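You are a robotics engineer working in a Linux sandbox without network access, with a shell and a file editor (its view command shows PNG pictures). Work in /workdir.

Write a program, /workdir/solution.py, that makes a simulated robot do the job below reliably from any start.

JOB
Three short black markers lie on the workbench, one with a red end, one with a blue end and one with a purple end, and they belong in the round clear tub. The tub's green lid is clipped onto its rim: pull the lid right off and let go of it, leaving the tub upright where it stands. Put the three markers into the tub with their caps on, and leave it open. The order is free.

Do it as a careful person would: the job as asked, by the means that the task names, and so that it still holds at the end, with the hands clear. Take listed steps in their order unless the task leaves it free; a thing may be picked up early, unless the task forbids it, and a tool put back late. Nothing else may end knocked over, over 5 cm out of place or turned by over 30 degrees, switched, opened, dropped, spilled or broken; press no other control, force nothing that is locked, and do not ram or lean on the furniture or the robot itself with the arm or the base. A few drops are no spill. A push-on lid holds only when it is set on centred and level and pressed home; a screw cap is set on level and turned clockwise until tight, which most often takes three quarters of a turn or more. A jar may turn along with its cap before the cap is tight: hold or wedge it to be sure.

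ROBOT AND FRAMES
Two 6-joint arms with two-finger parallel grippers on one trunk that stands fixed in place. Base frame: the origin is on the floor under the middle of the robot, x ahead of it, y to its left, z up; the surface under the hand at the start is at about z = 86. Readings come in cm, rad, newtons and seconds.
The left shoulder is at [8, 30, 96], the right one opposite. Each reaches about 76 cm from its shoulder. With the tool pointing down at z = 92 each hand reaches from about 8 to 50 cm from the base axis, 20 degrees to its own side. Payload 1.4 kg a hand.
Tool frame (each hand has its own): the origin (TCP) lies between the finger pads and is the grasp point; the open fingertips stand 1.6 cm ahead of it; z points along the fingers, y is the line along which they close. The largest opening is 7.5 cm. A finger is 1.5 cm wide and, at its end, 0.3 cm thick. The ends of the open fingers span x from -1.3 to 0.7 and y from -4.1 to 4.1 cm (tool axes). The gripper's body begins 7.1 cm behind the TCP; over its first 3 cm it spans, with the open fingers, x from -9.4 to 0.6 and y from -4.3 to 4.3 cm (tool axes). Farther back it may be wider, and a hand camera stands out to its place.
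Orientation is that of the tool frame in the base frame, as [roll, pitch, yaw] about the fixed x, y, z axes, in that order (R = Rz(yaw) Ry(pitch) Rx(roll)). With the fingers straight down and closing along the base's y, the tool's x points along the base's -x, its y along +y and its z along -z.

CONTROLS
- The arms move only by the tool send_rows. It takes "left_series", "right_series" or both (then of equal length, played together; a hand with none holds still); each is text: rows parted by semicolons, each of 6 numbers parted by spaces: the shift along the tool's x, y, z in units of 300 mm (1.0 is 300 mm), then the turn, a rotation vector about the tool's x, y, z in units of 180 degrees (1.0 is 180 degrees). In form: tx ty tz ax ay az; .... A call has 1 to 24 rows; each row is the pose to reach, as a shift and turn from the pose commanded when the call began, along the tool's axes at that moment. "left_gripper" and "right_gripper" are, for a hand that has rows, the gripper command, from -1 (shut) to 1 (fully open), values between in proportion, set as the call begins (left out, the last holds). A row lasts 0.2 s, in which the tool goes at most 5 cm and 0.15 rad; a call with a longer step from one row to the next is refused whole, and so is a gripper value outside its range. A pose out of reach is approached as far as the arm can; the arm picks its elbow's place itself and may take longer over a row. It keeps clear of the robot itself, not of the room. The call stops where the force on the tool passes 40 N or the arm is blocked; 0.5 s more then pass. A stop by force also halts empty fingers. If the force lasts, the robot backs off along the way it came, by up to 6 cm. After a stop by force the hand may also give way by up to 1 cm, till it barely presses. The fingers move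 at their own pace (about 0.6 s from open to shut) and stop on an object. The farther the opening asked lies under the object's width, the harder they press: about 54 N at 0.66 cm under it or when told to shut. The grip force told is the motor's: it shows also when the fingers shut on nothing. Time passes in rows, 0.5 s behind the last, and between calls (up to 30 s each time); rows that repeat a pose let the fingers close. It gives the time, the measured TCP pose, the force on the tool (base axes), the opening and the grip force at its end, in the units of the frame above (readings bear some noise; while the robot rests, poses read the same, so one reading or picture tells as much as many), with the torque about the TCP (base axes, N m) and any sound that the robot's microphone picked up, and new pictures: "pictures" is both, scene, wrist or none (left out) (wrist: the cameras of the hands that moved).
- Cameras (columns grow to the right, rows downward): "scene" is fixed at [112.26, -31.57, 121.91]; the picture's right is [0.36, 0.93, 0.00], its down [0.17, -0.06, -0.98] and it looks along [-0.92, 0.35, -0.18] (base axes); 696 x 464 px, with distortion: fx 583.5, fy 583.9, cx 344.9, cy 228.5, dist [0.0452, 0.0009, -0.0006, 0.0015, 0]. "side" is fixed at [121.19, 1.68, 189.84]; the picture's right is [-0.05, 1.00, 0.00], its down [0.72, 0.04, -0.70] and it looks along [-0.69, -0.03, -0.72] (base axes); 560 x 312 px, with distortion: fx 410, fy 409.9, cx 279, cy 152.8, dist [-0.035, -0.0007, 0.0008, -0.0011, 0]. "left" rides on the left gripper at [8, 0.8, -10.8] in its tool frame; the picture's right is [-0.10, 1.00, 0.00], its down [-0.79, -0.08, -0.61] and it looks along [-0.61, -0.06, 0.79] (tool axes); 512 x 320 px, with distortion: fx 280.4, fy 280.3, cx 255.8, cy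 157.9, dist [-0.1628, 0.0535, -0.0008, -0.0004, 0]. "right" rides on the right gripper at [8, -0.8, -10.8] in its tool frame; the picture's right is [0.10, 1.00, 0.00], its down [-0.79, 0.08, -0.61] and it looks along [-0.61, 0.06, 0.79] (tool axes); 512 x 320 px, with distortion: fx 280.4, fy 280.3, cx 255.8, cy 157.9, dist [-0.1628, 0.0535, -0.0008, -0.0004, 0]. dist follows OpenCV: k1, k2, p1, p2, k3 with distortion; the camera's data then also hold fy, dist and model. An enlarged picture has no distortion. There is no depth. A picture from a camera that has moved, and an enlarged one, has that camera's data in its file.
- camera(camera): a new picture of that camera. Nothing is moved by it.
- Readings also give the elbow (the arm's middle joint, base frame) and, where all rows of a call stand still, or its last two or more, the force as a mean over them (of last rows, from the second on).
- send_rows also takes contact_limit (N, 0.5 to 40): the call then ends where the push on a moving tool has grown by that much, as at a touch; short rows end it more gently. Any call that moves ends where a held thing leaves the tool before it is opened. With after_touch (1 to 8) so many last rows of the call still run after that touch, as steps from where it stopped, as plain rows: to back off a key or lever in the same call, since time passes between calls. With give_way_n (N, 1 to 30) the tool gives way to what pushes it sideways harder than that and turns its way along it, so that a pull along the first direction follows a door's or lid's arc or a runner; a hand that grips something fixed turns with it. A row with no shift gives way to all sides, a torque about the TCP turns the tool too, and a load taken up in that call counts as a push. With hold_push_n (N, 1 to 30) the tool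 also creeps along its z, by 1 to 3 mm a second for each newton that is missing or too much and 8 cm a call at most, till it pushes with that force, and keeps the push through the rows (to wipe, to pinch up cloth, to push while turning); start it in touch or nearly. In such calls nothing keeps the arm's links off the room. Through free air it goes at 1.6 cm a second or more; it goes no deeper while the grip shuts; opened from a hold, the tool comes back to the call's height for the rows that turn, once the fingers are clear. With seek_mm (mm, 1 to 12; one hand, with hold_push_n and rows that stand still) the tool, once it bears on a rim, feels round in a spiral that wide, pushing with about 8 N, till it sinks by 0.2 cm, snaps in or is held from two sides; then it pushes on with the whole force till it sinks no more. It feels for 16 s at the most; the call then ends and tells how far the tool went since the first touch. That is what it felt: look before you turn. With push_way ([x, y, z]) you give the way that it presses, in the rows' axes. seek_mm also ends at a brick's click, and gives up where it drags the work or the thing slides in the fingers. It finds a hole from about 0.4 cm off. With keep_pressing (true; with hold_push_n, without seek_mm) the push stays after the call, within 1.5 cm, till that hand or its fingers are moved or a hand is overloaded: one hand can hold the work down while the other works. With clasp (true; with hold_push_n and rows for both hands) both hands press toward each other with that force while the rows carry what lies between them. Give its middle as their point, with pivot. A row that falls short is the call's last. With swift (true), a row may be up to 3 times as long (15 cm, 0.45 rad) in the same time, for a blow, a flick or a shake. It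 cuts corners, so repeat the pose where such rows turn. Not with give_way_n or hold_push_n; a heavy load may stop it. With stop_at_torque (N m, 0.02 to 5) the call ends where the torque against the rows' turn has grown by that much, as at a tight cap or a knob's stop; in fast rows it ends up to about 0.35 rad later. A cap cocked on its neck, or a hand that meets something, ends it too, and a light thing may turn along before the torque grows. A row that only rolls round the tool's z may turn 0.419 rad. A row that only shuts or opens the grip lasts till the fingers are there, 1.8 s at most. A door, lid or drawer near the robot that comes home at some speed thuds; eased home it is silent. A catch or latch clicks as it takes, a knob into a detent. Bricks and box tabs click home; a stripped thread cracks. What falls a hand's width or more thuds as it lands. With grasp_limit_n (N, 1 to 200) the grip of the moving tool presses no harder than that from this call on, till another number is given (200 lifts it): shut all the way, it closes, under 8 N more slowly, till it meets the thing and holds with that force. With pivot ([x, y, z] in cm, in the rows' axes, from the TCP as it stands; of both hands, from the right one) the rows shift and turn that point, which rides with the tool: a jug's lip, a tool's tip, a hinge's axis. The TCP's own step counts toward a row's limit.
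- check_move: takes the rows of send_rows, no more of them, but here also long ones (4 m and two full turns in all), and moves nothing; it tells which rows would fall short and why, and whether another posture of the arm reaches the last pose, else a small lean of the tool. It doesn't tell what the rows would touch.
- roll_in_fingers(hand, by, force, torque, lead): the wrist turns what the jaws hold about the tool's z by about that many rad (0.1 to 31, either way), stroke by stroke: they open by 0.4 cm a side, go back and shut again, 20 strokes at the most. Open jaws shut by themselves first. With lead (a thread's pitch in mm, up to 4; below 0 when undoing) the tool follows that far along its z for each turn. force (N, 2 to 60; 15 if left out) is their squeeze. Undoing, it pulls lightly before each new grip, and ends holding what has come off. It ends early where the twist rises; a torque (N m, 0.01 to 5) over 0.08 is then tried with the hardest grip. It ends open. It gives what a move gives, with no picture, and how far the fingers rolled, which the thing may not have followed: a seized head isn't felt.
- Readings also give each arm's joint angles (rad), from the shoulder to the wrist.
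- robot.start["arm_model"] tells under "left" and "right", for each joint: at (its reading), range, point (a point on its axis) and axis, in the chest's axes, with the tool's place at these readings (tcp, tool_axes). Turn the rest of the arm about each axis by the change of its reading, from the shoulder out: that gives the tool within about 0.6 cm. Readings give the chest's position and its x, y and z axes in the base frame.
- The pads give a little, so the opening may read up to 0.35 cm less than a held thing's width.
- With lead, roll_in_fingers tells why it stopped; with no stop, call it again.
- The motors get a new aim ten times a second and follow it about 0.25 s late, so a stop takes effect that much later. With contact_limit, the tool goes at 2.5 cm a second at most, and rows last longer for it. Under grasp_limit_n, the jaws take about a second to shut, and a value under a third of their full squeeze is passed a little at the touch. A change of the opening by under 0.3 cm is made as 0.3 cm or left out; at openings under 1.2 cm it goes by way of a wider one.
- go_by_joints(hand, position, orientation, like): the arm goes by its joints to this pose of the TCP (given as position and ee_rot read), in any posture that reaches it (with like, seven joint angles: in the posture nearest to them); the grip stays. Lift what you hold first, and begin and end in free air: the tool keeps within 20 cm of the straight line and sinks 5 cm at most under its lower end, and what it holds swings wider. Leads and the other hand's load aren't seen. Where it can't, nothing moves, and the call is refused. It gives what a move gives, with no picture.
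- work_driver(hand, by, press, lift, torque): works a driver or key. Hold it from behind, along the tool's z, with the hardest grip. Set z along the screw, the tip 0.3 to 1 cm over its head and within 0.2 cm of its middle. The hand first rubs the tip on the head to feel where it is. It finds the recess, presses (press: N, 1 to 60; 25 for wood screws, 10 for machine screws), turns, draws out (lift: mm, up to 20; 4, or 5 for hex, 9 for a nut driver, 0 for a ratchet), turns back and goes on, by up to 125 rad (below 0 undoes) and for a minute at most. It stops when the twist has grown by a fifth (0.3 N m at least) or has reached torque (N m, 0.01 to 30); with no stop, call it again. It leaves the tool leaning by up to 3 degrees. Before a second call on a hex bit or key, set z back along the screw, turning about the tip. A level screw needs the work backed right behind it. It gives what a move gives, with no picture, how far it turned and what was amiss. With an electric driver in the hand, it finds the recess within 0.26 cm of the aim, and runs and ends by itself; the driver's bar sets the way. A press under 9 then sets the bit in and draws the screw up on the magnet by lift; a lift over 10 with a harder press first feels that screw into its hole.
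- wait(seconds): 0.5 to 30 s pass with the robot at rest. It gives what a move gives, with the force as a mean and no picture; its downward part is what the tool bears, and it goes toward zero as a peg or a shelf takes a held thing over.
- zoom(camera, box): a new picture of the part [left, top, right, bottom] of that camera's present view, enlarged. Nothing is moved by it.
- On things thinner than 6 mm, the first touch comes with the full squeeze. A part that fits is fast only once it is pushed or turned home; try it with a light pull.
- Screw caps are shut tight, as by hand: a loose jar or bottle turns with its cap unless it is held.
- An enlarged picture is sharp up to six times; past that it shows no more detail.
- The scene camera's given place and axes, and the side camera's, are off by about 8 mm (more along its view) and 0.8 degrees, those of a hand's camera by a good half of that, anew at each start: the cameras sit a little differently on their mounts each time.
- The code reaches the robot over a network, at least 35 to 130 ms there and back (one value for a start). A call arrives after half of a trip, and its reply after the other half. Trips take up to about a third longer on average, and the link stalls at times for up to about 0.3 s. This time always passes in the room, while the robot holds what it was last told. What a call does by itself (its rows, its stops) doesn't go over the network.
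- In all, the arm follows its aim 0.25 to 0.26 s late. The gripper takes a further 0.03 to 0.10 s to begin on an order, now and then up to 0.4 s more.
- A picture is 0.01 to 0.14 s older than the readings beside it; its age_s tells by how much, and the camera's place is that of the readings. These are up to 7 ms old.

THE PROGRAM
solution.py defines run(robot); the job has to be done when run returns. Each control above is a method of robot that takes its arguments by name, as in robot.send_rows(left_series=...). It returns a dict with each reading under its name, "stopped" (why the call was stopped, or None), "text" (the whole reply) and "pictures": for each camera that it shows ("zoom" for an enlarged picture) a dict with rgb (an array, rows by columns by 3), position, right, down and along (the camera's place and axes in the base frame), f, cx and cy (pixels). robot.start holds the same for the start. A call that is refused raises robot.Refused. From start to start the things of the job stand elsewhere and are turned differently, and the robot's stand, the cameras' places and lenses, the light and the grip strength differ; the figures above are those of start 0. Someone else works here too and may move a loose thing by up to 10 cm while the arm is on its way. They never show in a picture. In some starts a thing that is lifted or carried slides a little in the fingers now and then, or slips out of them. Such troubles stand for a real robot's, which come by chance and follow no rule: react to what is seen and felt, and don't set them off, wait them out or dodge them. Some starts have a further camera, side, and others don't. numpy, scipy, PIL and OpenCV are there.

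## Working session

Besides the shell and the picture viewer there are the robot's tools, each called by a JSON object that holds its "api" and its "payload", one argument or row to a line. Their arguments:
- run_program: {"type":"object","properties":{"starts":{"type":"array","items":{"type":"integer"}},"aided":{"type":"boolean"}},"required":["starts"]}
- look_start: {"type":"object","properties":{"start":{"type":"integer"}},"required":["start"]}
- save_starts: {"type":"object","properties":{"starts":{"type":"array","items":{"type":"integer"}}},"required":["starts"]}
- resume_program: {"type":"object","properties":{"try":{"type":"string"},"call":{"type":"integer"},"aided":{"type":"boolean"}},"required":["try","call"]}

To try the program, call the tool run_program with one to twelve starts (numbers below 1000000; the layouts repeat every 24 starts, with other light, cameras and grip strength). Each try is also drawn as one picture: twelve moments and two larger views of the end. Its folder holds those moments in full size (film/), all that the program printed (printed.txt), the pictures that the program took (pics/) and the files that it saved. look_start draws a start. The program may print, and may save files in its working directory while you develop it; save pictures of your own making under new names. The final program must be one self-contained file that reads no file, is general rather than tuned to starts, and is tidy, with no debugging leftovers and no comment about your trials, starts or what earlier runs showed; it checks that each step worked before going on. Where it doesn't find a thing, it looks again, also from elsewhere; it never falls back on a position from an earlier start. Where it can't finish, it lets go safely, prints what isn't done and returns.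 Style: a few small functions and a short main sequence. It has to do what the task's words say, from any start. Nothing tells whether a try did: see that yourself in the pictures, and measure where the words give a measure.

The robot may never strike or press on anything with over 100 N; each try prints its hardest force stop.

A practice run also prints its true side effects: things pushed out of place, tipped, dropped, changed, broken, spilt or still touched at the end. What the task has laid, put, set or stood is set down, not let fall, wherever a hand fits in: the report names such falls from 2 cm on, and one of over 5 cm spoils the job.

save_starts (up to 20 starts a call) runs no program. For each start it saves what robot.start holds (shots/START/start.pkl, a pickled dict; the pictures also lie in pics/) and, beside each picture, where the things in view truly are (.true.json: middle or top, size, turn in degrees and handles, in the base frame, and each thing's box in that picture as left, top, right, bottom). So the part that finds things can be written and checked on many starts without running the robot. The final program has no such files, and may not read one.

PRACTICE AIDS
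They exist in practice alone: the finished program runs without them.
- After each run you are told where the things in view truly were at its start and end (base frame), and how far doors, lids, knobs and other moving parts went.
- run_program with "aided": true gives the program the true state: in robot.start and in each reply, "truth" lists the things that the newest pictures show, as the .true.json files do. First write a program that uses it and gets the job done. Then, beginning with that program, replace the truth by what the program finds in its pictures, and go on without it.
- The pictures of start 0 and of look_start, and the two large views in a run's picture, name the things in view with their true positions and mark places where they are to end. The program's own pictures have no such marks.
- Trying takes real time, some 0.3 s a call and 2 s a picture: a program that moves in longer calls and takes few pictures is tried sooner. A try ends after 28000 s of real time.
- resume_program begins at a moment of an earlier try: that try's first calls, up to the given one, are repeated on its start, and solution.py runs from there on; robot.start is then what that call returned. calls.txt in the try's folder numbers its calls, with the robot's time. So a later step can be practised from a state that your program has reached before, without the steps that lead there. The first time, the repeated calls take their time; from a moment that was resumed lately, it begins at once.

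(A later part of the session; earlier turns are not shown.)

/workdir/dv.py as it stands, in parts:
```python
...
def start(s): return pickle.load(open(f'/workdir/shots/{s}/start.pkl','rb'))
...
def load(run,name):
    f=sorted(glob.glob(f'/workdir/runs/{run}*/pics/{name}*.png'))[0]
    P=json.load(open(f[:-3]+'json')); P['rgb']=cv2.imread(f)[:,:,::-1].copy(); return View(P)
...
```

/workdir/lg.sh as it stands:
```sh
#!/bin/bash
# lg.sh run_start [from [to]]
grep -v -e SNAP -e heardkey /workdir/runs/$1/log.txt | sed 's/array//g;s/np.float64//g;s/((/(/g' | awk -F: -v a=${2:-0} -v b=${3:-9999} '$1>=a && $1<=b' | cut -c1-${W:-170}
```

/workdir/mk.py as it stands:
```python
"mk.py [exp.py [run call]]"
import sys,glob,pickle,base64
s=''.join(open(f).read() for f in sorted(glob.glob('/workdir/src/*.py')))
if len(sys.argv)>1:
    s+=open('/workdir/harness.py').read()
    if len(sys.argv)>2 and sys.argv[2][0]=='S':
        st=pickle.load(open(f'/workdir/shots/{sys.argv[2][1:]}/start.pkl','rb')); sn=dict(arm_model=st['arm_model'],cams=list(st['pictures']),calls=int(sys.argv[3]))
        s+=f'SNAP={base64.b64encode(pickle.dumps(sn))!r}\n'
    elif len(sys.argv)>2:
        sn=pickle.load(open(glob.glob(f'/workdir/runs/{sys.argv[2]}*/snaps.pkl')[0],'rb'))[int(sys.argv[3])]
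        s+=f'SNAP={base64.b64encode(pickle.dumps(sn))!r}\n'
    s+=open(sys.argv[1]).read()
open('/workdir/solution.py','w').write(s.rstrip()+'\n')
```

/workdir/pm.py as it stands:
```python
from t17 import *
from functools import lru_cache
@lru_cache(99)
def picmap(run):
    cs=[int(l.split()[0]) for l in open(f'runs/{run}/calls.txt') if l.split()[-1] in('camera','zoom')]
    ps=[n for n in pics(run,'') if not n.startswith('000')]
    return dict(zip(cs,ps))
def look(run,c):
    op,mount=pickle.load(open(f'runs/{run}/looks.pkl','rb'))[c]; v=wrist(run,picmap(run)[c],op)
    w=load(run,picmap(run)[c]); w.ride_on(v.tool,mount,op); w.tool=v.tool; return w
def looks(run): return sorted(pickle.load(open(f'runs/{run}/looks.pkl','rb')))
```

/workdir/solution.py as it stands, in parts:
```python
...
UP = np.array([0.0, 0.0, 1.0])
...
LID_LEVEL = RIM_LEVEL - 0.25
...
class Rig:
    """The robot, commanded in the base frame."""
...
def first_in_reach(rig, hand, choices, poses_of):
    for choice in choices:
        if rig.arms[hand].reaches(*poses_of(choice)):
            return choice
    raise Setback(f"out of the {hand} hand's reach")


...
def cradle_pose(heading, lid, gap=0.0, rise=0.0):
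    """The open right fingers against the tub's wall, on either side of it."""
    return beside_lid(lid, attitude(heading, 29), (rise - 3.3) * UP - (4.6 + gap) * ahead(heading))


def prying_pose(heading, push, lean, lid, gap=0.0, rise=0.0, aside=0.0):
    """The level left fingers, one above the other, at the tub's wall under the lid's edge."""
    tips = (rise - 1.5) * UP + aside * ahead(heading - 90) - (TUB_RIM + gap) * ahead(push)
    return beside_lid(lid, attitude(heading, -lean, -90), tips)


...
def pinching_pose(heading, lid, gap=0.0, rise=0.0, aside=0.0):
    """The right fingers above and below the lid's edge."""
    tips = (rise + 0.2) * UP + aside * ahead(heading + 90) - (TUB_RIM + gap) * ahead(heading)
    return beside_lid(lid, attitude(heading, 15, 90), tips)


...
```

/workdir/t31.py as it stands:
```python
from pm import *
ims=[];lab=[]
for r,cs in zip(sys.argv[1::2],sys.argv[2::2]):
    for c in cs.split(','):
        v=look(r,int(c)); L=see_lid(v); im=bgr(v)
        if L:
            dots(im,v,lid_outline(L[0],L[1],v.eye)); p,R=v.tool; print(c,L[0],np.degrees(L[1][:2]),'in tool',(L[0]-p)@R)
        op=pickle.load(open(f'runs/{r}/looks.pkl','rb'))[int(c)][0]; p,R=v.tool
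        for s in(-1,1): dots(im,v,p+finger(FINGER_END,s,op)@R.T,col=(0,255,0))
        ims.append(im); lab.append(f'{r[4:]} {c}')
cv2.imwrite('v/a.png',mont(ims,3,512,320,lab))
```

```bash
cd /workdir && ./lg.sh 038_start50 10 66 | cut -c1-190
```

```text
10: mount_error [0.2 0.3 -0.2]
11: m[-0.1 -0 -0.3]|r[27.1 -34 103.3] a[-1 74 -0] f[1 0 2] o7.5|tub[45.0 -25.4 91.5]t0|lid[45.0 -25.4 96.7]t0
12: mount_error [0.2 0.3 -0.3]
13: see ([45.2 -26.1 96.3]) ([0 1]))
14: m[0.1 -0 0 ]|r[33.4 -27.5 106.9] a[6 71 0] f[1 -1 -0] o0.0|tub[45.0 -25.4 91.5]t0|lid[45.0 -25.4 96.7]t0
15: see ([45.7 -24.8 96.5]) ([-0 -3]))
16: m[0.3 0.1 -0.2]|r[29.7 -42.9 104.2] a[1 73 0] f[-1 4 -2] o0.0|tub[45.0 -25.4 91.5]t0|lid[45.0 -25.4 96.7]t0
17: free_spot [42.5 -42.8 86 ]
18: m[-0 -0 -0.4]|r[40.1 -36.4 103.6] a[63 29 -1] f[-2 1 -1] o7.5|tub[45.0 -25.4 91.5]t0|lid[45.0 -25.4 96.7]t0
19: see ([45.6 -25.4 97.5]) ([-0 -2]))
20: m[0 -0.1 -0.3]|r[41.6 -33.4 101.5] a[65 27 0] f[3 -4 1] o7.5|tub[45.0 -25.4 91.5]t0|lid[45.0 -25.4 96.7]t0
21: see ([45.4 -25.4 97.6]) ([-1 -2]))
24: m[-0.1 -0 -0.4]|r[42.1 -32.4 95.2] a[64 26 -0] f[-2 2 -1] o7.5|tub[45.0 -25.4 91.5]t0|lid[45.0 -25.4 96.7]t0
25: m[-0 -0 0]|r[42.9 -30.6 94.8] a[64 26 0] f[3 -3 -1] o7.5|tub[45.2 -25.2 91.5]t0|lid[45.2 -25.2 96.7]t0
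26: m[-0.3 0.1 -0.2]|l[46.5 -9.9 102.8] a[-99 -0 0] f[-5 3 0] o0.0|tub[45.2 -25.2 91.5]t0|lid[45.2 -25.2 96.7]t0
27: see ([46.3 -25.9 95.8]) ([1 -4]))
28: m[-0 -0.1 -0 ]|l[45.3 -15.6 96.5] a[-99 2 1] f[-4 3 2] o4.5|tub[45.2 -25.2 91.5]t0|lid[45.2 -25.2 96.7]t0
29: see ([46.1 -25.2 96.2]) ([-1 -0]))
30: m[0 0 -0.1]|l[48.5 -17.4 94.8] a[-99 -3 -1] f[-6 3 2] o0.0|tub[45.2 -25.2 91.5]t0|lid[45.2 -25.2 96.7]t0
31: m[-0.1 0.1 -0.2]|l[48.2 -18.7 94.9] a[-99 -3 -1] f[-4 5 2] o0.0|tub[45.2 -25.2 91.5]t0|lid[45.2 -25.2 96.7]t0
43: heard: pop
47: m[0.1 -0.1 -0 ]|l[49.5 -11.7 93.3] a[-99 1 1] f[6 -4 -3] o2.1|tub[45.1 -25.0 91.5]t0|lid[45.1 -25.1 96.8]t0
48: m[-0 -0.1 0.5]|l[49.5 -11.6 101.9] a[-99 1 1] f[-3 0 -1] o2.1|tub[45.1 -25.0 91.5]t0|lid[45.1 -25.1 96.8]t0
49: m[0 0.1 -0.9]|l[31 31.9 103.9] a[-1 73 -0] f[1 -2 1] o2.1|tub[45.1 -25.0 91.5]t0|lid[45.1 -25.1 96.8]t0
50: setback: out of the right hand's reach
51: m[-1.4 -2.6 0.1]|r[40 -35.5 103.4] a[64 26 -1] f[-1 3 -1] o7.5|tub[45.1 -25.0 91.5]t0|lid[45.1 -25.1 96.8]t0
52: m[0.1 -0.3 -0.1]|r[30.9 -31.7 103.1] a[-1 71 -0] f[-1 -1 -1] o7.5|tub[45.1 -25.0 91.5]t0|lid[45.1 -25.1 96.8]t0
53: m[-0.2 0 0.1]|r[34 -26.4 106.8] a[8 71 0] f[-3 -0 -3] o0.0|tub[45.1 -25.0 91.5]t0|lid[45.1 -25.1 96.8]t0
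54: see ([45.8 -24.5 96.6]) ([-0 -3]))
55: m[0.4 0 -0.6]|r[29.6 -42.5 104.6] a[-1 73 -0] f[0 1 1] o0.0|tub[45.1 -25.0 91.5]t0|lid[45.1 -25.1 96.8]t0
56: free_spot [42.8 -42.5 86 ]
57: m[-0.6 -0.1 -0.2]|l[49.2 -10.6 102.9] a[-98 0 0] f[-6 4 1] o0.0|tub[45.1 -25.0 91.5]t0|lid[45.1 -25.1 96.8]t0
58: see ([48 -30.2 94.2]) ([-3 -8]))
61: m[0.1 0 -0.1]|l[50.4 -17.3 102.2] a[-99 3 -1] f[-2 2 -0] o0.0|tub[45.1 -25.0 91.5]t0|lid[45.1 -25.1 96.8]t0
62: see None
62: setback: the left camera does not show the lid
63: m[-0.1 0.2 0.5]|l[51.1 -13.6 101.7] a[-99 3 -0] f[-12 6 -1] o0.0|tub[45.1 -25.0 91.5]t0|lid[45.1 -25.1 96.8]t0
64: m[-0.3 -0.1 -0 ]|l[31.3 32.1 103 ] a[-1 73 -0] f[3 -1 2] o0.0|tub[45.1 -25.0 91.5]t0|lid[45.1 -25.1 96.8]t0
65: m[-0.2 -0 0.1]|r[31.2 -32 102.9] a[1 73 0] f[2 -1 1] o0.0|tub[45.1 -25.0 91.5]t0|lid[45.1 -25.1 96.8]t0
66: m[-0.2 0.2 0.3]|r[34 -26.4 106.6] a[8 71 0] f[-2 -1 -2] o0.0|tub[45.1 -25.0 91.5]t0|lid[45.1 -25.1 96.8]t0
```

```bash
cd /workdir && ./lg.sh 038_start50 67 118 | cut -c1-150 | sed 's/|lid.*//' ; python t31.py 038_start50 27,58,62,69 038_start76 28,55
```

```text
67: see ([45.7 -24.5 96.6]) ([-0 -3]))
68: m[0.4 -0.2 -0.5]|r[29.6 -42.4 104.5] a[1 73 0] f[1 1 2] o0.0|tub[45.1 -25.0 91.5]t0
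69: free_spot [42.8 -42.5 86 ]
72: m[0 0 -0.3]|l[48.6 -10.7 102.9] a[-99 -0 1] f[0 0 -2] o0.0|tub[45.1 -25.0 91.5]t0
73: see None
73: setback: the left camera does not show the lid
74: m[-0 -0.1 -0.1]|l[49.2 -6.7 103.1] a[-99 -0 0] f[4 -2 -2] o0.0|tub[45.1 -25.0 91.5]t0
75: m[0.2 0 -0.7]|l[30.8 32 103.7] a[-1 73 -0] f[2 -1 2] o0.0|tub[45.1 -25.0 91.5]t0
76: m[-0.2 0 0.2]|r[31.2 -32 102.8] a[1 73 0] f[5 -1 4] o0.0|tub[45.1 -25.0 91.5]t0
77: m[-0.1 0 0.3]|r[34 -26.2 106.6] a[7 71 -0] f[-3 -2 -3] o0.0|tub[45.1 -25.0 91.5]t0
78: see ([45.7 -24.5 96.6]) ([0 -3]))
79: m[0.3 -0.1 -0.5]|r[29.7 -42.4 104.5] a[1 73 0] f[-3 1 -2] o0.0|tub[45.1 -25.0 91.5]t0
80: free_spot [42.5 -42.5 86 ]
81: m[-0.6 -0 -0.1]|l[49.2 -10.6 102.8] a[-98 -0 0] f[-6 3 2] o0.0|tub[45.1 -25.0 91.5]t0
82: see ([48 -30.2 94.2]) ([-3 -8]))
86: m[0.1 0.4 3.6]|l[50.4 -17.6 98.4] a[-100 4 3] f[2 -2 -3] o0.0|tub[45.1 -25.0 91.5]t0
87: see None
87: setback: the left camera does not show the lid
88: m[0.1 0.1 -4.2]|l[51 -13.8 102.5] a[-99 2 -2] f[-15 7 0] o0.0|tub[45.1 -25.0 91.5]t0
90: m[-0.2 -0.1 0 ]|l[31.2 32.1 103 ] a[0 71 -0] f[-0 -1 -3] o0.0|tub[45.1 -25.0 91.5]t0
91: m[-0.1 -0.2 0.2]|r[31.1 -31.8 102.8] a[0 73 0] f[-0 -2 -1] o0.0|tub[45.1 -25.0 91.5]t0
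92: m[-0.1 0.1 0.1]|r[34 -26.3 106.8] a[8 71 -0] f[-4 -2 -5] o0.0|tub[45.1 -25.0 91.5]t0
93: see ([45.8 -24.5 96.6]) ([-0 -3]))
94: m[0.4 -0.1 -0.4]|r[29.6 -42.4 104.4] a[0 73 0] f[-1 2 -1] o0.0|tub[45.1 -25.0 91.5]t0
95: free_spot [42.8 -42.5 86 ]
96: m[-0.4 -0 -0.2]|l[49.1 -10.6 102.9] a[-98 -0 1] f[-6 3 -0] o0.0|tub[45.1 -25.0 91.5]t0
97: see ([47.8 -29.7 94.3]) ([-2 -9]))
101: m[0.2 -0 0.5]|l[50.2 -16.9 101.7] a[-99 4 0] f[-7 5 -3] o0.0|tub[45.1 -25.0 91.5]t0
102: see None
102: setback: the left camera does not show the lid
103: m[0 0 0.8]|l[50.7 -12.9 100.9] a[-99 4 1] f[-6 3 -3] o0.0|tub[45.1 -25.0 91.5]t0
105: m[-0.1 -0 -0.1]|l[31.1 32 103.1] a[0 72 0] f[3 -1 1] o0.0|tub[45.1 -25.0 91.5]t0
106: m[-0.3 0.1 0 ]|r[31.3 -32.1 103 ] a[1 73 0] f[1 -2 0] o0.0|tub[45.1 -25.0 91.5]t0
107: m[-0 0 0.3]|r[33.9 -26.2 106.6] a[7 71 -0] f[-3 -1 -3] o0.0|tub[45.1 -25.0 91.5]t0
108: see ([45.7 -24.5 96.6]) ([0 -3]))
109: m[0.3 0.1 -0.2]|r[29.7 -42.6 104.2] a[1 73 0] f[-1 2 -1] o0.0|tub[45.1 -25.0 91.5]t0
110: free_spot [42.5 -42.5 86 ]
111: m[-0.3 0 -0.2]|l[48.9 -10.7 102.8] a[-99 -0 1] f[-8 4 1] o0.0|tub[45.1 -25.0 91.5]t0
112: see None
112: setback: the left camera does not show the lid
113: m[-0.1 -0 0.5]|l[49.5 -6.7 102.3] a[-99 -0 1] f[4 -2 -1] o0.0|tub[45.1 -25.0 91.5]t0
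114: m[0.2 -0 -0.7]|l[30.8 32 103.7] a[-2 72 -0] f[2 -0 1] o0.0|tub[45.1 -25.0 91.5]t0
115: m[-0.1 -0.1 0 ]|r[31.1 -31.9 103 ] a[-0 73 -0] f[3 -1 2] o0.0|tub[45.1 -25.0 91.5]t0
116: m[-0.1 0.1 0.2]|r[33.9 -26.3 106.7] a[8 71 -0] f[-3 -1 -3] o0.0|tub[45.1 -25.0 91.5]t0
117: see ([45.8 -24.5 96.6]) ([-0 -3]))
118: m[0.3 -0.1 -0.4]|r[29.7 -42.4 104.4] a[2 73 0] f[-2 1 -1] o0.0|tub[45.1 -25.0 91.5]t0
27 [ 46.32 -25.84  95.78] [ 0.96 -4.13] in tool [-2.19  7.16 15.78]
58 [ 48.06 -30.28  94.16] [-3.29 -7.93] in tool [-1.67  8.74 19.74]
69 [ 46.36 -25.48  97.59] [-1.05 -1.37] in tool [-13.86  16.86  11.68]
```

View /workdir/v/a.png

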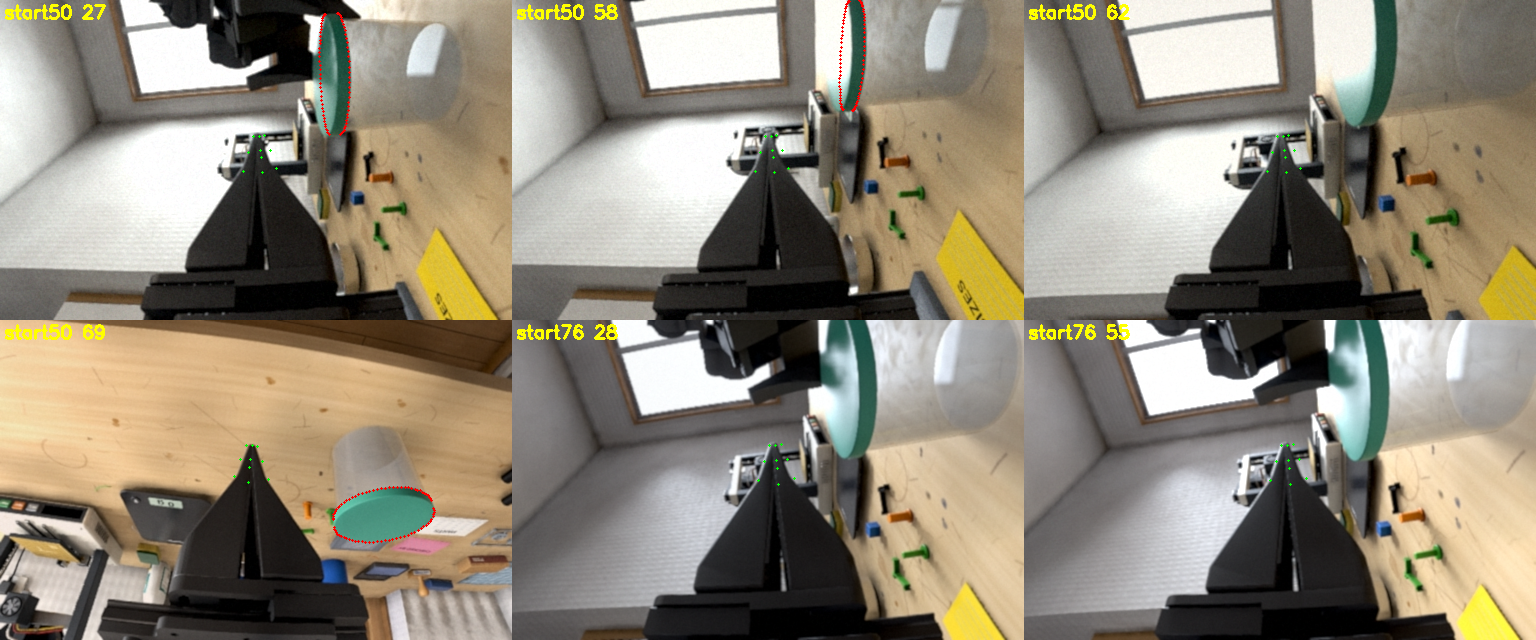

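```bash
cd /workdir && ./lg.sh 038_start50 119 150 | cut -c1-170 ; echo; ./lg.sh 038_start76 13 60 | cut -c1-150 | sed 's/|lid.*//' | grep -v 'o0.0|'
```

```text
119: free_spot [42.8 -42.5 86 ]
120: m[-0.6 -0.1 -0.3]|l[49.2 -10.6 102.9] a[-98 -0 1] f[-6 3 0] o0.0|tub[45.1 -25.0 91.5]t0|lid[45.1 -25.1 96.8]t0
121: see ([48 -30 94.3]) ([-3 -7]))
125: m[-0.1 0 1.7]|l[50.6 -17 100.2] a[-99 3 1] f[2 -1 -3] o0.0|tub[45.1 -25.0 91.5]t0|lid[45.1 -25.1 96.8]t0
126: see ([49 -29.9 94.4]) ([-4 -10]))
130: m[0.2 -0.6 -3.1]|l[49.2 -19.9 98.9] a[-100 1 -3] f[-0 2 7] o4.4|tub[45.2 -25.8 91.5]t0|lid[45.2 -25.8 97.6]t10
131: see ([47.7 -32.1 94.1]) ([3 -2]))
135: m[2.1 -3.6 -2.8]|l[49.5 -20.5 96.8] a[-98 2 -2] f[2 1 3] o0.0|tub[45.1 -26.0 91.5]t0|lid[45.1 -26.0 97.5]t9
137: m[0.8 -6.1 -4.5]|l[49.4 -20.6 98.5] a[-98 1 -3] f[-1 3 8] o0.0|tub[45.2 -26.3 91.5]t0|lid[45.2 -26.3 97.5]t9
138: m[-0 -0.2 6.1]|l[50 -16.5 92.4] a[-97 5 4] f[-12 8 2] o0.0|tub[45.1 -23.4 91.3]t86|lid[45.9 -17.9 91.8]t87
139: m[6.2 -1 2.6]|l[43.8 -15.5 99.8] a[-98 5 4] f[5 -3 -2] o0.0|tub[45.1 -23.4 91.3]t86|lid[45.9 -18.0 91.8]t86
141: m[4.6 1 11.7]|l[26.4 31 91.3] a[5 54 -17] f[-0 1 -3] o0.0|tub[45.1 -23.4 91.3]t86|lid[45.9 -18.0 91.8]t86
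142: m[-0 0 11.1]|l[26.4 31 91.3] a[5 54 -17] f[-0 1 -2] o0.0|tub[45.1 -23.4 91.3]t86|lid[45.9 -18.0 91.8]t86
144: m[4.6 1 11.7]|l[26.4 31 91.3] a[5 53 -17] f[1 2 -2] o0.0|tub[45.1 -23.4 91.3]t86|lid[45.9 -18.0 91.8]t86
145: m[-0.1 0.1 0.2]|r[34.7 -33.8 103.1] a[55 15 0] f[-0 -1 1] o0.0|tub[45.1 -23.4 91.3]t86|lid[45.9 -18.0 91.8]t86
146: see None
146: setback: the right camera does not show the lid
147: m[-0 -0 11]|l[26.4 31 91.4] a[5 53 -17] f[0 1 -2] o0.0|tub[45.1 -23.4 91.3]t86|lid[45.9 -18.0 91.8]t86
149: m[4.6 1 11.6]|l[26.4 31 91.4] a[5 53 -17] f[-0 2 -2] o0.0|tub[45.1 -23.4 91.3]t86|lid[45.9 -18.0 91.8]t86
150: m[6.8 9 9.7]|l[19.6 22 92.7] a[4 54 -17] f[1 4 -3] o0.0|tub[45.1 -23.4 91.3]t86|lid[45.9 -18.0 91.8]t86

13: see ([45.3 -24 97.4]) ([0 0]))
15: see ([47.3 -24.4 97 ]) ([-3 2]))
17: free_spot [44.8 -42.5 86 ]
19: m[0.5 0.1 -0.4]|r[41.8 -36.4 103.5] a[64 30 -0] f[-6 5 -5] o7.5|tub[46.2 -25.0 91.5]t0
20: see ([46.1 -24.8 95.4]) ([-4 5]))
21: m[-0.5 0.2 0.1]|r[42.9 -32.9 99.7] a[65 30 -3] f[3 -4 1] o7.5|tub[46.2 -25.0 91.5]t0
22: see ([46.2 -24.6 95.9]) ([-5 4]))
23: m[0.1 0.4 0.2]|r[43.2 -32.5 93.5] a[65 30 -3] f[-0 -0 2] o7.5|tub[46.2 -25.0 91.5]t0
24: m[-0.1 -0.2 0.1]|r[44.2 -30.1 93.6] a[65 29 -3] f[-4 2 -2] o7.5|tub[46.5 -24.7 91.5]t0
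26: see ([47.6 -28.2 95.6]) ([0 -5]))
28: see None
28: setback: the left camera does not show the lid
31: m[0.4 -0 -0 ]|r[42.2 -33.6 93.6] a[66 30 -3] f[-3 3 -1] o7.5|tub[46.5 -24.7 91.5]t0
32: m[-0.6 0 -0 ]|r[42.7 -33.6 102.4] a[66 30 -3] f[0 -1 -2] o7.5|tub[46.5 -24.7 91.5]t0
34: m[0.3 -0.1 0.4]|r[30.7 -31.9 102.6] a[2 73 1] f[-2 1 -2] o7.5|tub[46.5 -24.7 91.5]t0
37: see ([47.5 -24.3 96.8]) ([-3 3]))
40: free_spot [44.5 -42.2 86 ]
43: m[-0.4 0.3 0.5]|r[42.9 -36.4 102.7] a[65 30 -2] f[-0 -1 0] o7.5|tub[46.5 -24.7 91.5]t0
44: see ([46.3 -24.4 95.4]) ([-4 5]))
46: m[0.3 -0.2 0.2]|r[42.2 -32.1 99.6] a[66 30 -2] f[4 -2 1] o7.5|tub[46.5 -24.7 91.5]t0
47: see ([46.5 -24.4 96 ]) ([-5 4]))
49: m[-0 0 0.2]|r[43.7 -32 93.6] a[65 30 -2] f[4 -3 0] o7.5|tub[46.5 -24.7 91.5]t0
51: m[-0.1 -0.1 0 ]|r[44.5 -30 93.7] a[65 30 -3] f[4 -3 -0] o7.5|tub[46.7 -24.6 91.5]t0
53: see ([48.3 -29.1 95.2]) ([-0 -6]))
55: see None
55: setback: the left camera does not show the lid
58: m[0.7 -0.3 -0.2]|r[42.1 -33.3 94 ] a[66 30 -3] f[-2 2 -2] o7.5|tub[46.7 -24.6 91.5]t0
59: m[-0.3 -0.5 0.1]|r[42.5 -32.8 102.3] a[65 30 -3] f[0 -1 -3] o7.5|tub[46.7 -24.6 91.5]t0
```

```bash
cd /workdir && python mk.py && cat > t36.py <<'EOF'
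from solution import *
import pickle,sys
np.set_printoptions(precision=2,suppress=True,linewidth=200)
class R: start=pickle.load(open('shots/2/start.pkl','rb'))
rig=Rig(R)
def first(hand,ch,f):
    try: return first_in_reach(rig,hand,ch,f)
    except Setback: return None
def table(name,f,xs=range(36,70,3),ys=range(-39,1,3)):
    print(name); print('    '+''.join(f'{y:5}' for y in ys))
    for x in xs:
        print(f'{x:4}'+''.join(f"{'.' if (v:=f((np.array([x,y,LID_LEVEL]),UP))) is None else v:>5}" for y in ys))
if __name__=='__main__':
    print(rig.arms['left'].limits.T, rig.arms['left'].rest)
    table('cradle',lambda lid:first('right',range(85,20,-3),lambda h:[cradle_pose(h,lid,*at) for at in((-1,0),(5,6))]))
    table('pry',lambda lid:first('left',range(-105,-40,3),lambda h:[prying_pose(h,h-10,0,lid,*at) for at in((-1,6),(4,0,4))]))
    table('pinch',lambda lid:first('right',sorted(range(-20,85,5),key=lambda h:abs(h-50)),lambda h:[pinching_pose(h,lid,*at) for at in((-1,5),(3,-1,4))]))
EOF
python t36.py; grep -n "^14[0-2] \|^13[6-9] " runs/038_start50/calls.txt | cut -c1-200
```

```text
[[-2.58 -1.54  0.03 -1.54  0.03 -2.06]
 [ 3.02  2.06  3.05  1.54  3.11  2.06]] [-0.01  0.46  1.62  1.07  1.58 -0.01]
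cradle
      -39  -36  -33  -30  -27  -24  -21  -18  -15  -12   -9   -6   -3    0
  36   31    .    .    .    .    .   64   70   79   85   85   85   85   85
  39   37   40   46   52   55   61   67   73   79   85   85   85   85   85
  42   43   46   49   55   58   64   70   76   79   85   85   85   85   85
  45   46   49   52   58   61   67   70   76   79   85   85   85   85   85
  48   46   52   55   58   64   67   70   76   79   82   85   85   85   85
  51   49   52   55   61   64   67   70   76   79   82   85   85   85   85
  54   49   52   55   61   64   67   70   73   76   79   82   85   85   85
  57   49   52   55   61   64   67   70   73   76   79   79   82   82   82
  60   49   52   55   58   61   64   67   70   73   73   76   76   79   79
  63   46   49   52   55   58   61   64   67   67   70   70   73   73   73
  66   43   46   49   52   55   58   58   61   64   64   67   67   67   67
  69   37   43   46   46   49   52   55   55   58   58   61   58   58   55
pry
      -39  -36  -33  -30  -27  -24  -21  -18  -15  -12   -9   -6   -3    0
  36  -90  -99 -105 -105 -105 -105 -105 -102  -99  -96  -93    .    .    .
  39  -84  -93  -99 -105 -105 -105 -105 -102  -99  -96  -93    .    .    .
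  42  -78  -87  -93  -99 -102 -105 -102  -99  -96  -93  -90  -87  -84    .
  45  -72  -81  -87  -93  -96 -102 -102  -99  -96  -93  -90  -87  -81  -78
  48  -63  -72  -81  -84  -90  -96  -99  -99  -96  -93  -90  -84  -81  -78
  51    .  -63  -72  -78  -84  -87  -93  -96  -93  -90  -87  -84  -81  -78
  54    .  -51  -63  -72  -78  -81  -84  -90  -93  -90  -87  -84  -81  -78
  57    .    .  -54  -63  -69  -75  -78  -81  -84  -87  -87  -84  -81  -78
  60    .    .    .  -51  -60  -66  -72  -75  -78  -81  -84  -84  -81  -78
  63    .    .    .    .  -48  -57  -63  -66  -69  -72  -75  -78  -78  -78
  66    .    .    .    .    .  -45  -54  -57  -63  -66  -69  -69  -72  -72
  69    .    .    .    .    .    .    .  -48  -54  -57  -60  -63  -63  -66
pinch
      -39  -36  -33  -30  -27  -24  -21  -18  -15  -12   -9   -6   -3    0
  36   30   35   40   45   50   55   60   65   70   75   80    .    .    .
  39   35   40   45   50   50   55   60   65   70   75   80   80    .    .
  42   40   45   50   50   50   55   60   65   70   70   75   80   80   80
  45   45   50   50   50   50   55   60   60   65   70   70   75   75   75
  48   45   50   50   50   50   55   55   60   65   65   65   70   70   70
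  51   50   50   50   50   50   50   55   55   60   60   60   65   65   60
  54   50   50   50   50   50   50   50   50   55   55   55   55   55   55
  57   50   50   50   50   50   50   50   50   50   50   50   50   50   50
  60   45   50   50   50   50   50   50   50   50   50   50   50   50   50
  63   45   45   50   50   50   50   50   50   50   50   50   50   50   50
  66   40   45   45   50   50   50   50   50   50   50   50   50   50   50
  69   35   40   45   45   50   50   50   50   50   50   50   50   50   50
136:136 238.4 s send_rows
137:137 239.2 s send_rows
138:138 240.6 s send_rows
139:139 242.4 s send_rows
140:140 247.8 s send_rows
141:141 249.8 s send_rows
142:142 250.6 s send_rows
```

```bash
cd /workdir; cat > x13.py <<'EOF'
def run(robot):
    print(robot.start['text'][:900])
    r=robot.send_rows(left_series="0 0 0 0 0 0"); print(r['text'][:300])
    print(robot.check_move(left_series="0.01 0 0 0 0 0")['text'][:500])
EOF
python mk.py x13.py
```

```text
(no output)
```

{"api": "resume_program", "payload": {
  "try": "038_start50",
  "call": 141,
  "aided": true
}}

```text
start 50: the program ran to its end; ended at 251 s after 2 calls; force stops 0; side effects: tub tipped; tub was pushed out of place; picture: runs/039_start50/film.png
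truly, at the start (base frame, cm): parts tub middle [45.0, -25.4, 91.5], turned 134.0 degrees; mini marker middle [42.3, 0.0, 86.9], turned -90.0 degrees; mini marker middle [48.3, 6.0, 86.9], turned -90.0 degrees; mini marker middle [42.3, 13.0, 86.9], turned -90.0 degrees; marker cap middle [39.3, 13.0, 86.9], turned -90.0 degrees; parts tub lid middle [45.0, -25.4, 96.7], turned 134.0 degrees; marker cap middle [45.3, 6.0, 86.9], turned -90.0 degrees; thick printed peg middle [60.5, -29.5, 87.5], turned -90.0 degrees; printed hook middle [63.1, -36.6, 86.4], turned -140.0 degrees; model gear middle [67.5, 24.2, 86.3], turned -84.0 degrees; model kit runner middle [66.0, 21.0, 86.3], turned -84.0 degrees; bent steel tab middle [67.2, 37.0, 88.7], turned to 40.0 degrees (shut -20.0, open 70.0); model wheel middle [64.7, 18.3, 86.3], turned -84.0 degrees; printed peg middle [62.0, -24.5, 87.5], turned -90.0 degrees; printed roller middle [67.8, 41.4, 89.5], turned -90.0 degrees; marker cap middle [39.3, 0.0, 86.9], turned -90.0 degrees
truly, at the end (base frame, cm): parts tub middle [45.1, -23.4, 91.3], turned 169.0 degrees; mini marker middle [42.3, 0.0, 86.9], turned -90.0 degrees; mini marker middle [48.3, 6.0, 86.9], turned -90.0 degrees; mini marker middle [42.3, 13.0, 86.9], turned -90.0 degrees; marker cap middle [39.3, 13.0, 86.9], turned -90.0 degrees; marker cap middle [45.3, 6.0, 86.9], turned -90.0 degrees; parts tub lid middle [45.9, -18.0, 91.8], turned 168.0 degrees; marker cap middle [39.3, 0.0, 86.9], turned -90.0 degrees; thick printed peg middle [60.5, -29.5, 87.5], turned -90.0 degrees; printed hook middle [63.1, -36.6, 86.4], turned -140.0 degrees; printed peg middle [62.0, -24.5, 87.5], turned -90.0 degrees; bent steel tab middle [67.2, 37.0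, 88.7], turned to 40.0 degrees (shut -20.0, open 70.0); model kit runner middle [66.0, 21.0, 86.3], turned -84.0 degrees; bench scale tare button middle [62.9, -60.5, 87.9], slid to -0.0 (shut 0.0, open 0.2); model wheel middle [64.7, 18.3, 86.3], turned -84.0 degrees; model gear middle [67.5, 24.2, 86.3], turned -84.0 degrees
truly, parts that move: bent steel tab turns from -20 (shut) to 70 (open) degrees: 40 at the start, 40 to 40 on the way, 40 at the end; bench scale tare button slides from 0 (shut) to 2 (open) mm: -0 at the start, -0 to -0 on the way, -0 at the end
t: 249.8
left_position: [26.42, 31.01, 91.31]
left_ee_rot: [-2.8, 0.546, -2.451]
left_wrist_force: [-1.3, 1.7, -2.3]
left_ft_torque: [-0.06, -0.07, 0.01]
left_opening: 0.0
left_gripper_force: 44.7
left_joint angles: [-0.185, -0.738, 0.0, 2.653, 0.595, 1.513, 0.428]
left_elbow: [-9.51, 27.08, 115.49]
left hand out of reach, approached as far as the arm can: row 7 (row 7: the arm would meet the robot's body; short by 1.1 cm and 0.07 rad)
right_position: [29.76, -42.46, 104.44]
right_ee_rot: [3.136, 0.297, -3.14]
right_wrist_force: [-1.0, 0.3, -0.6]
right_ft_torque: [0.0, 0.01, -0.04]
right_opening: 0.0
right_gripper_force: 43.5
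right_joint angles: [-0.497, -0.075, 0.0, 1.628, 1.33, 1.426, -0.482]
right_elbow: [6.01, -29.99, 122.3]
left joints allow a turn about the tool's z of: [0.0, -1.745]
chest position: [-0.0, 0.0, 95.99]
chest axes: [[1.0, 0.0, 0.0], [0.0, 1.0, 0.0], [0.0, 0.0, 1.0]]
t: 250.6
left_position: [26.43, 31.0, 91.32]
left_ee_rot: [-2.798, 0.546, -2.451]
left_wrist_force: [0.4, 1.9, -1.8]
left_mean force: [-0.25, 1.37, -2.18]
left_ft_torque: [-0.02, -0.05, 0.03]
left_opening: 0.0
left_gripper_force: 43.8
left_joint angles: [-0.185, -0.738, 0.0, 2.651, 0.595, 1.513, 0.4
every row is in reach
```

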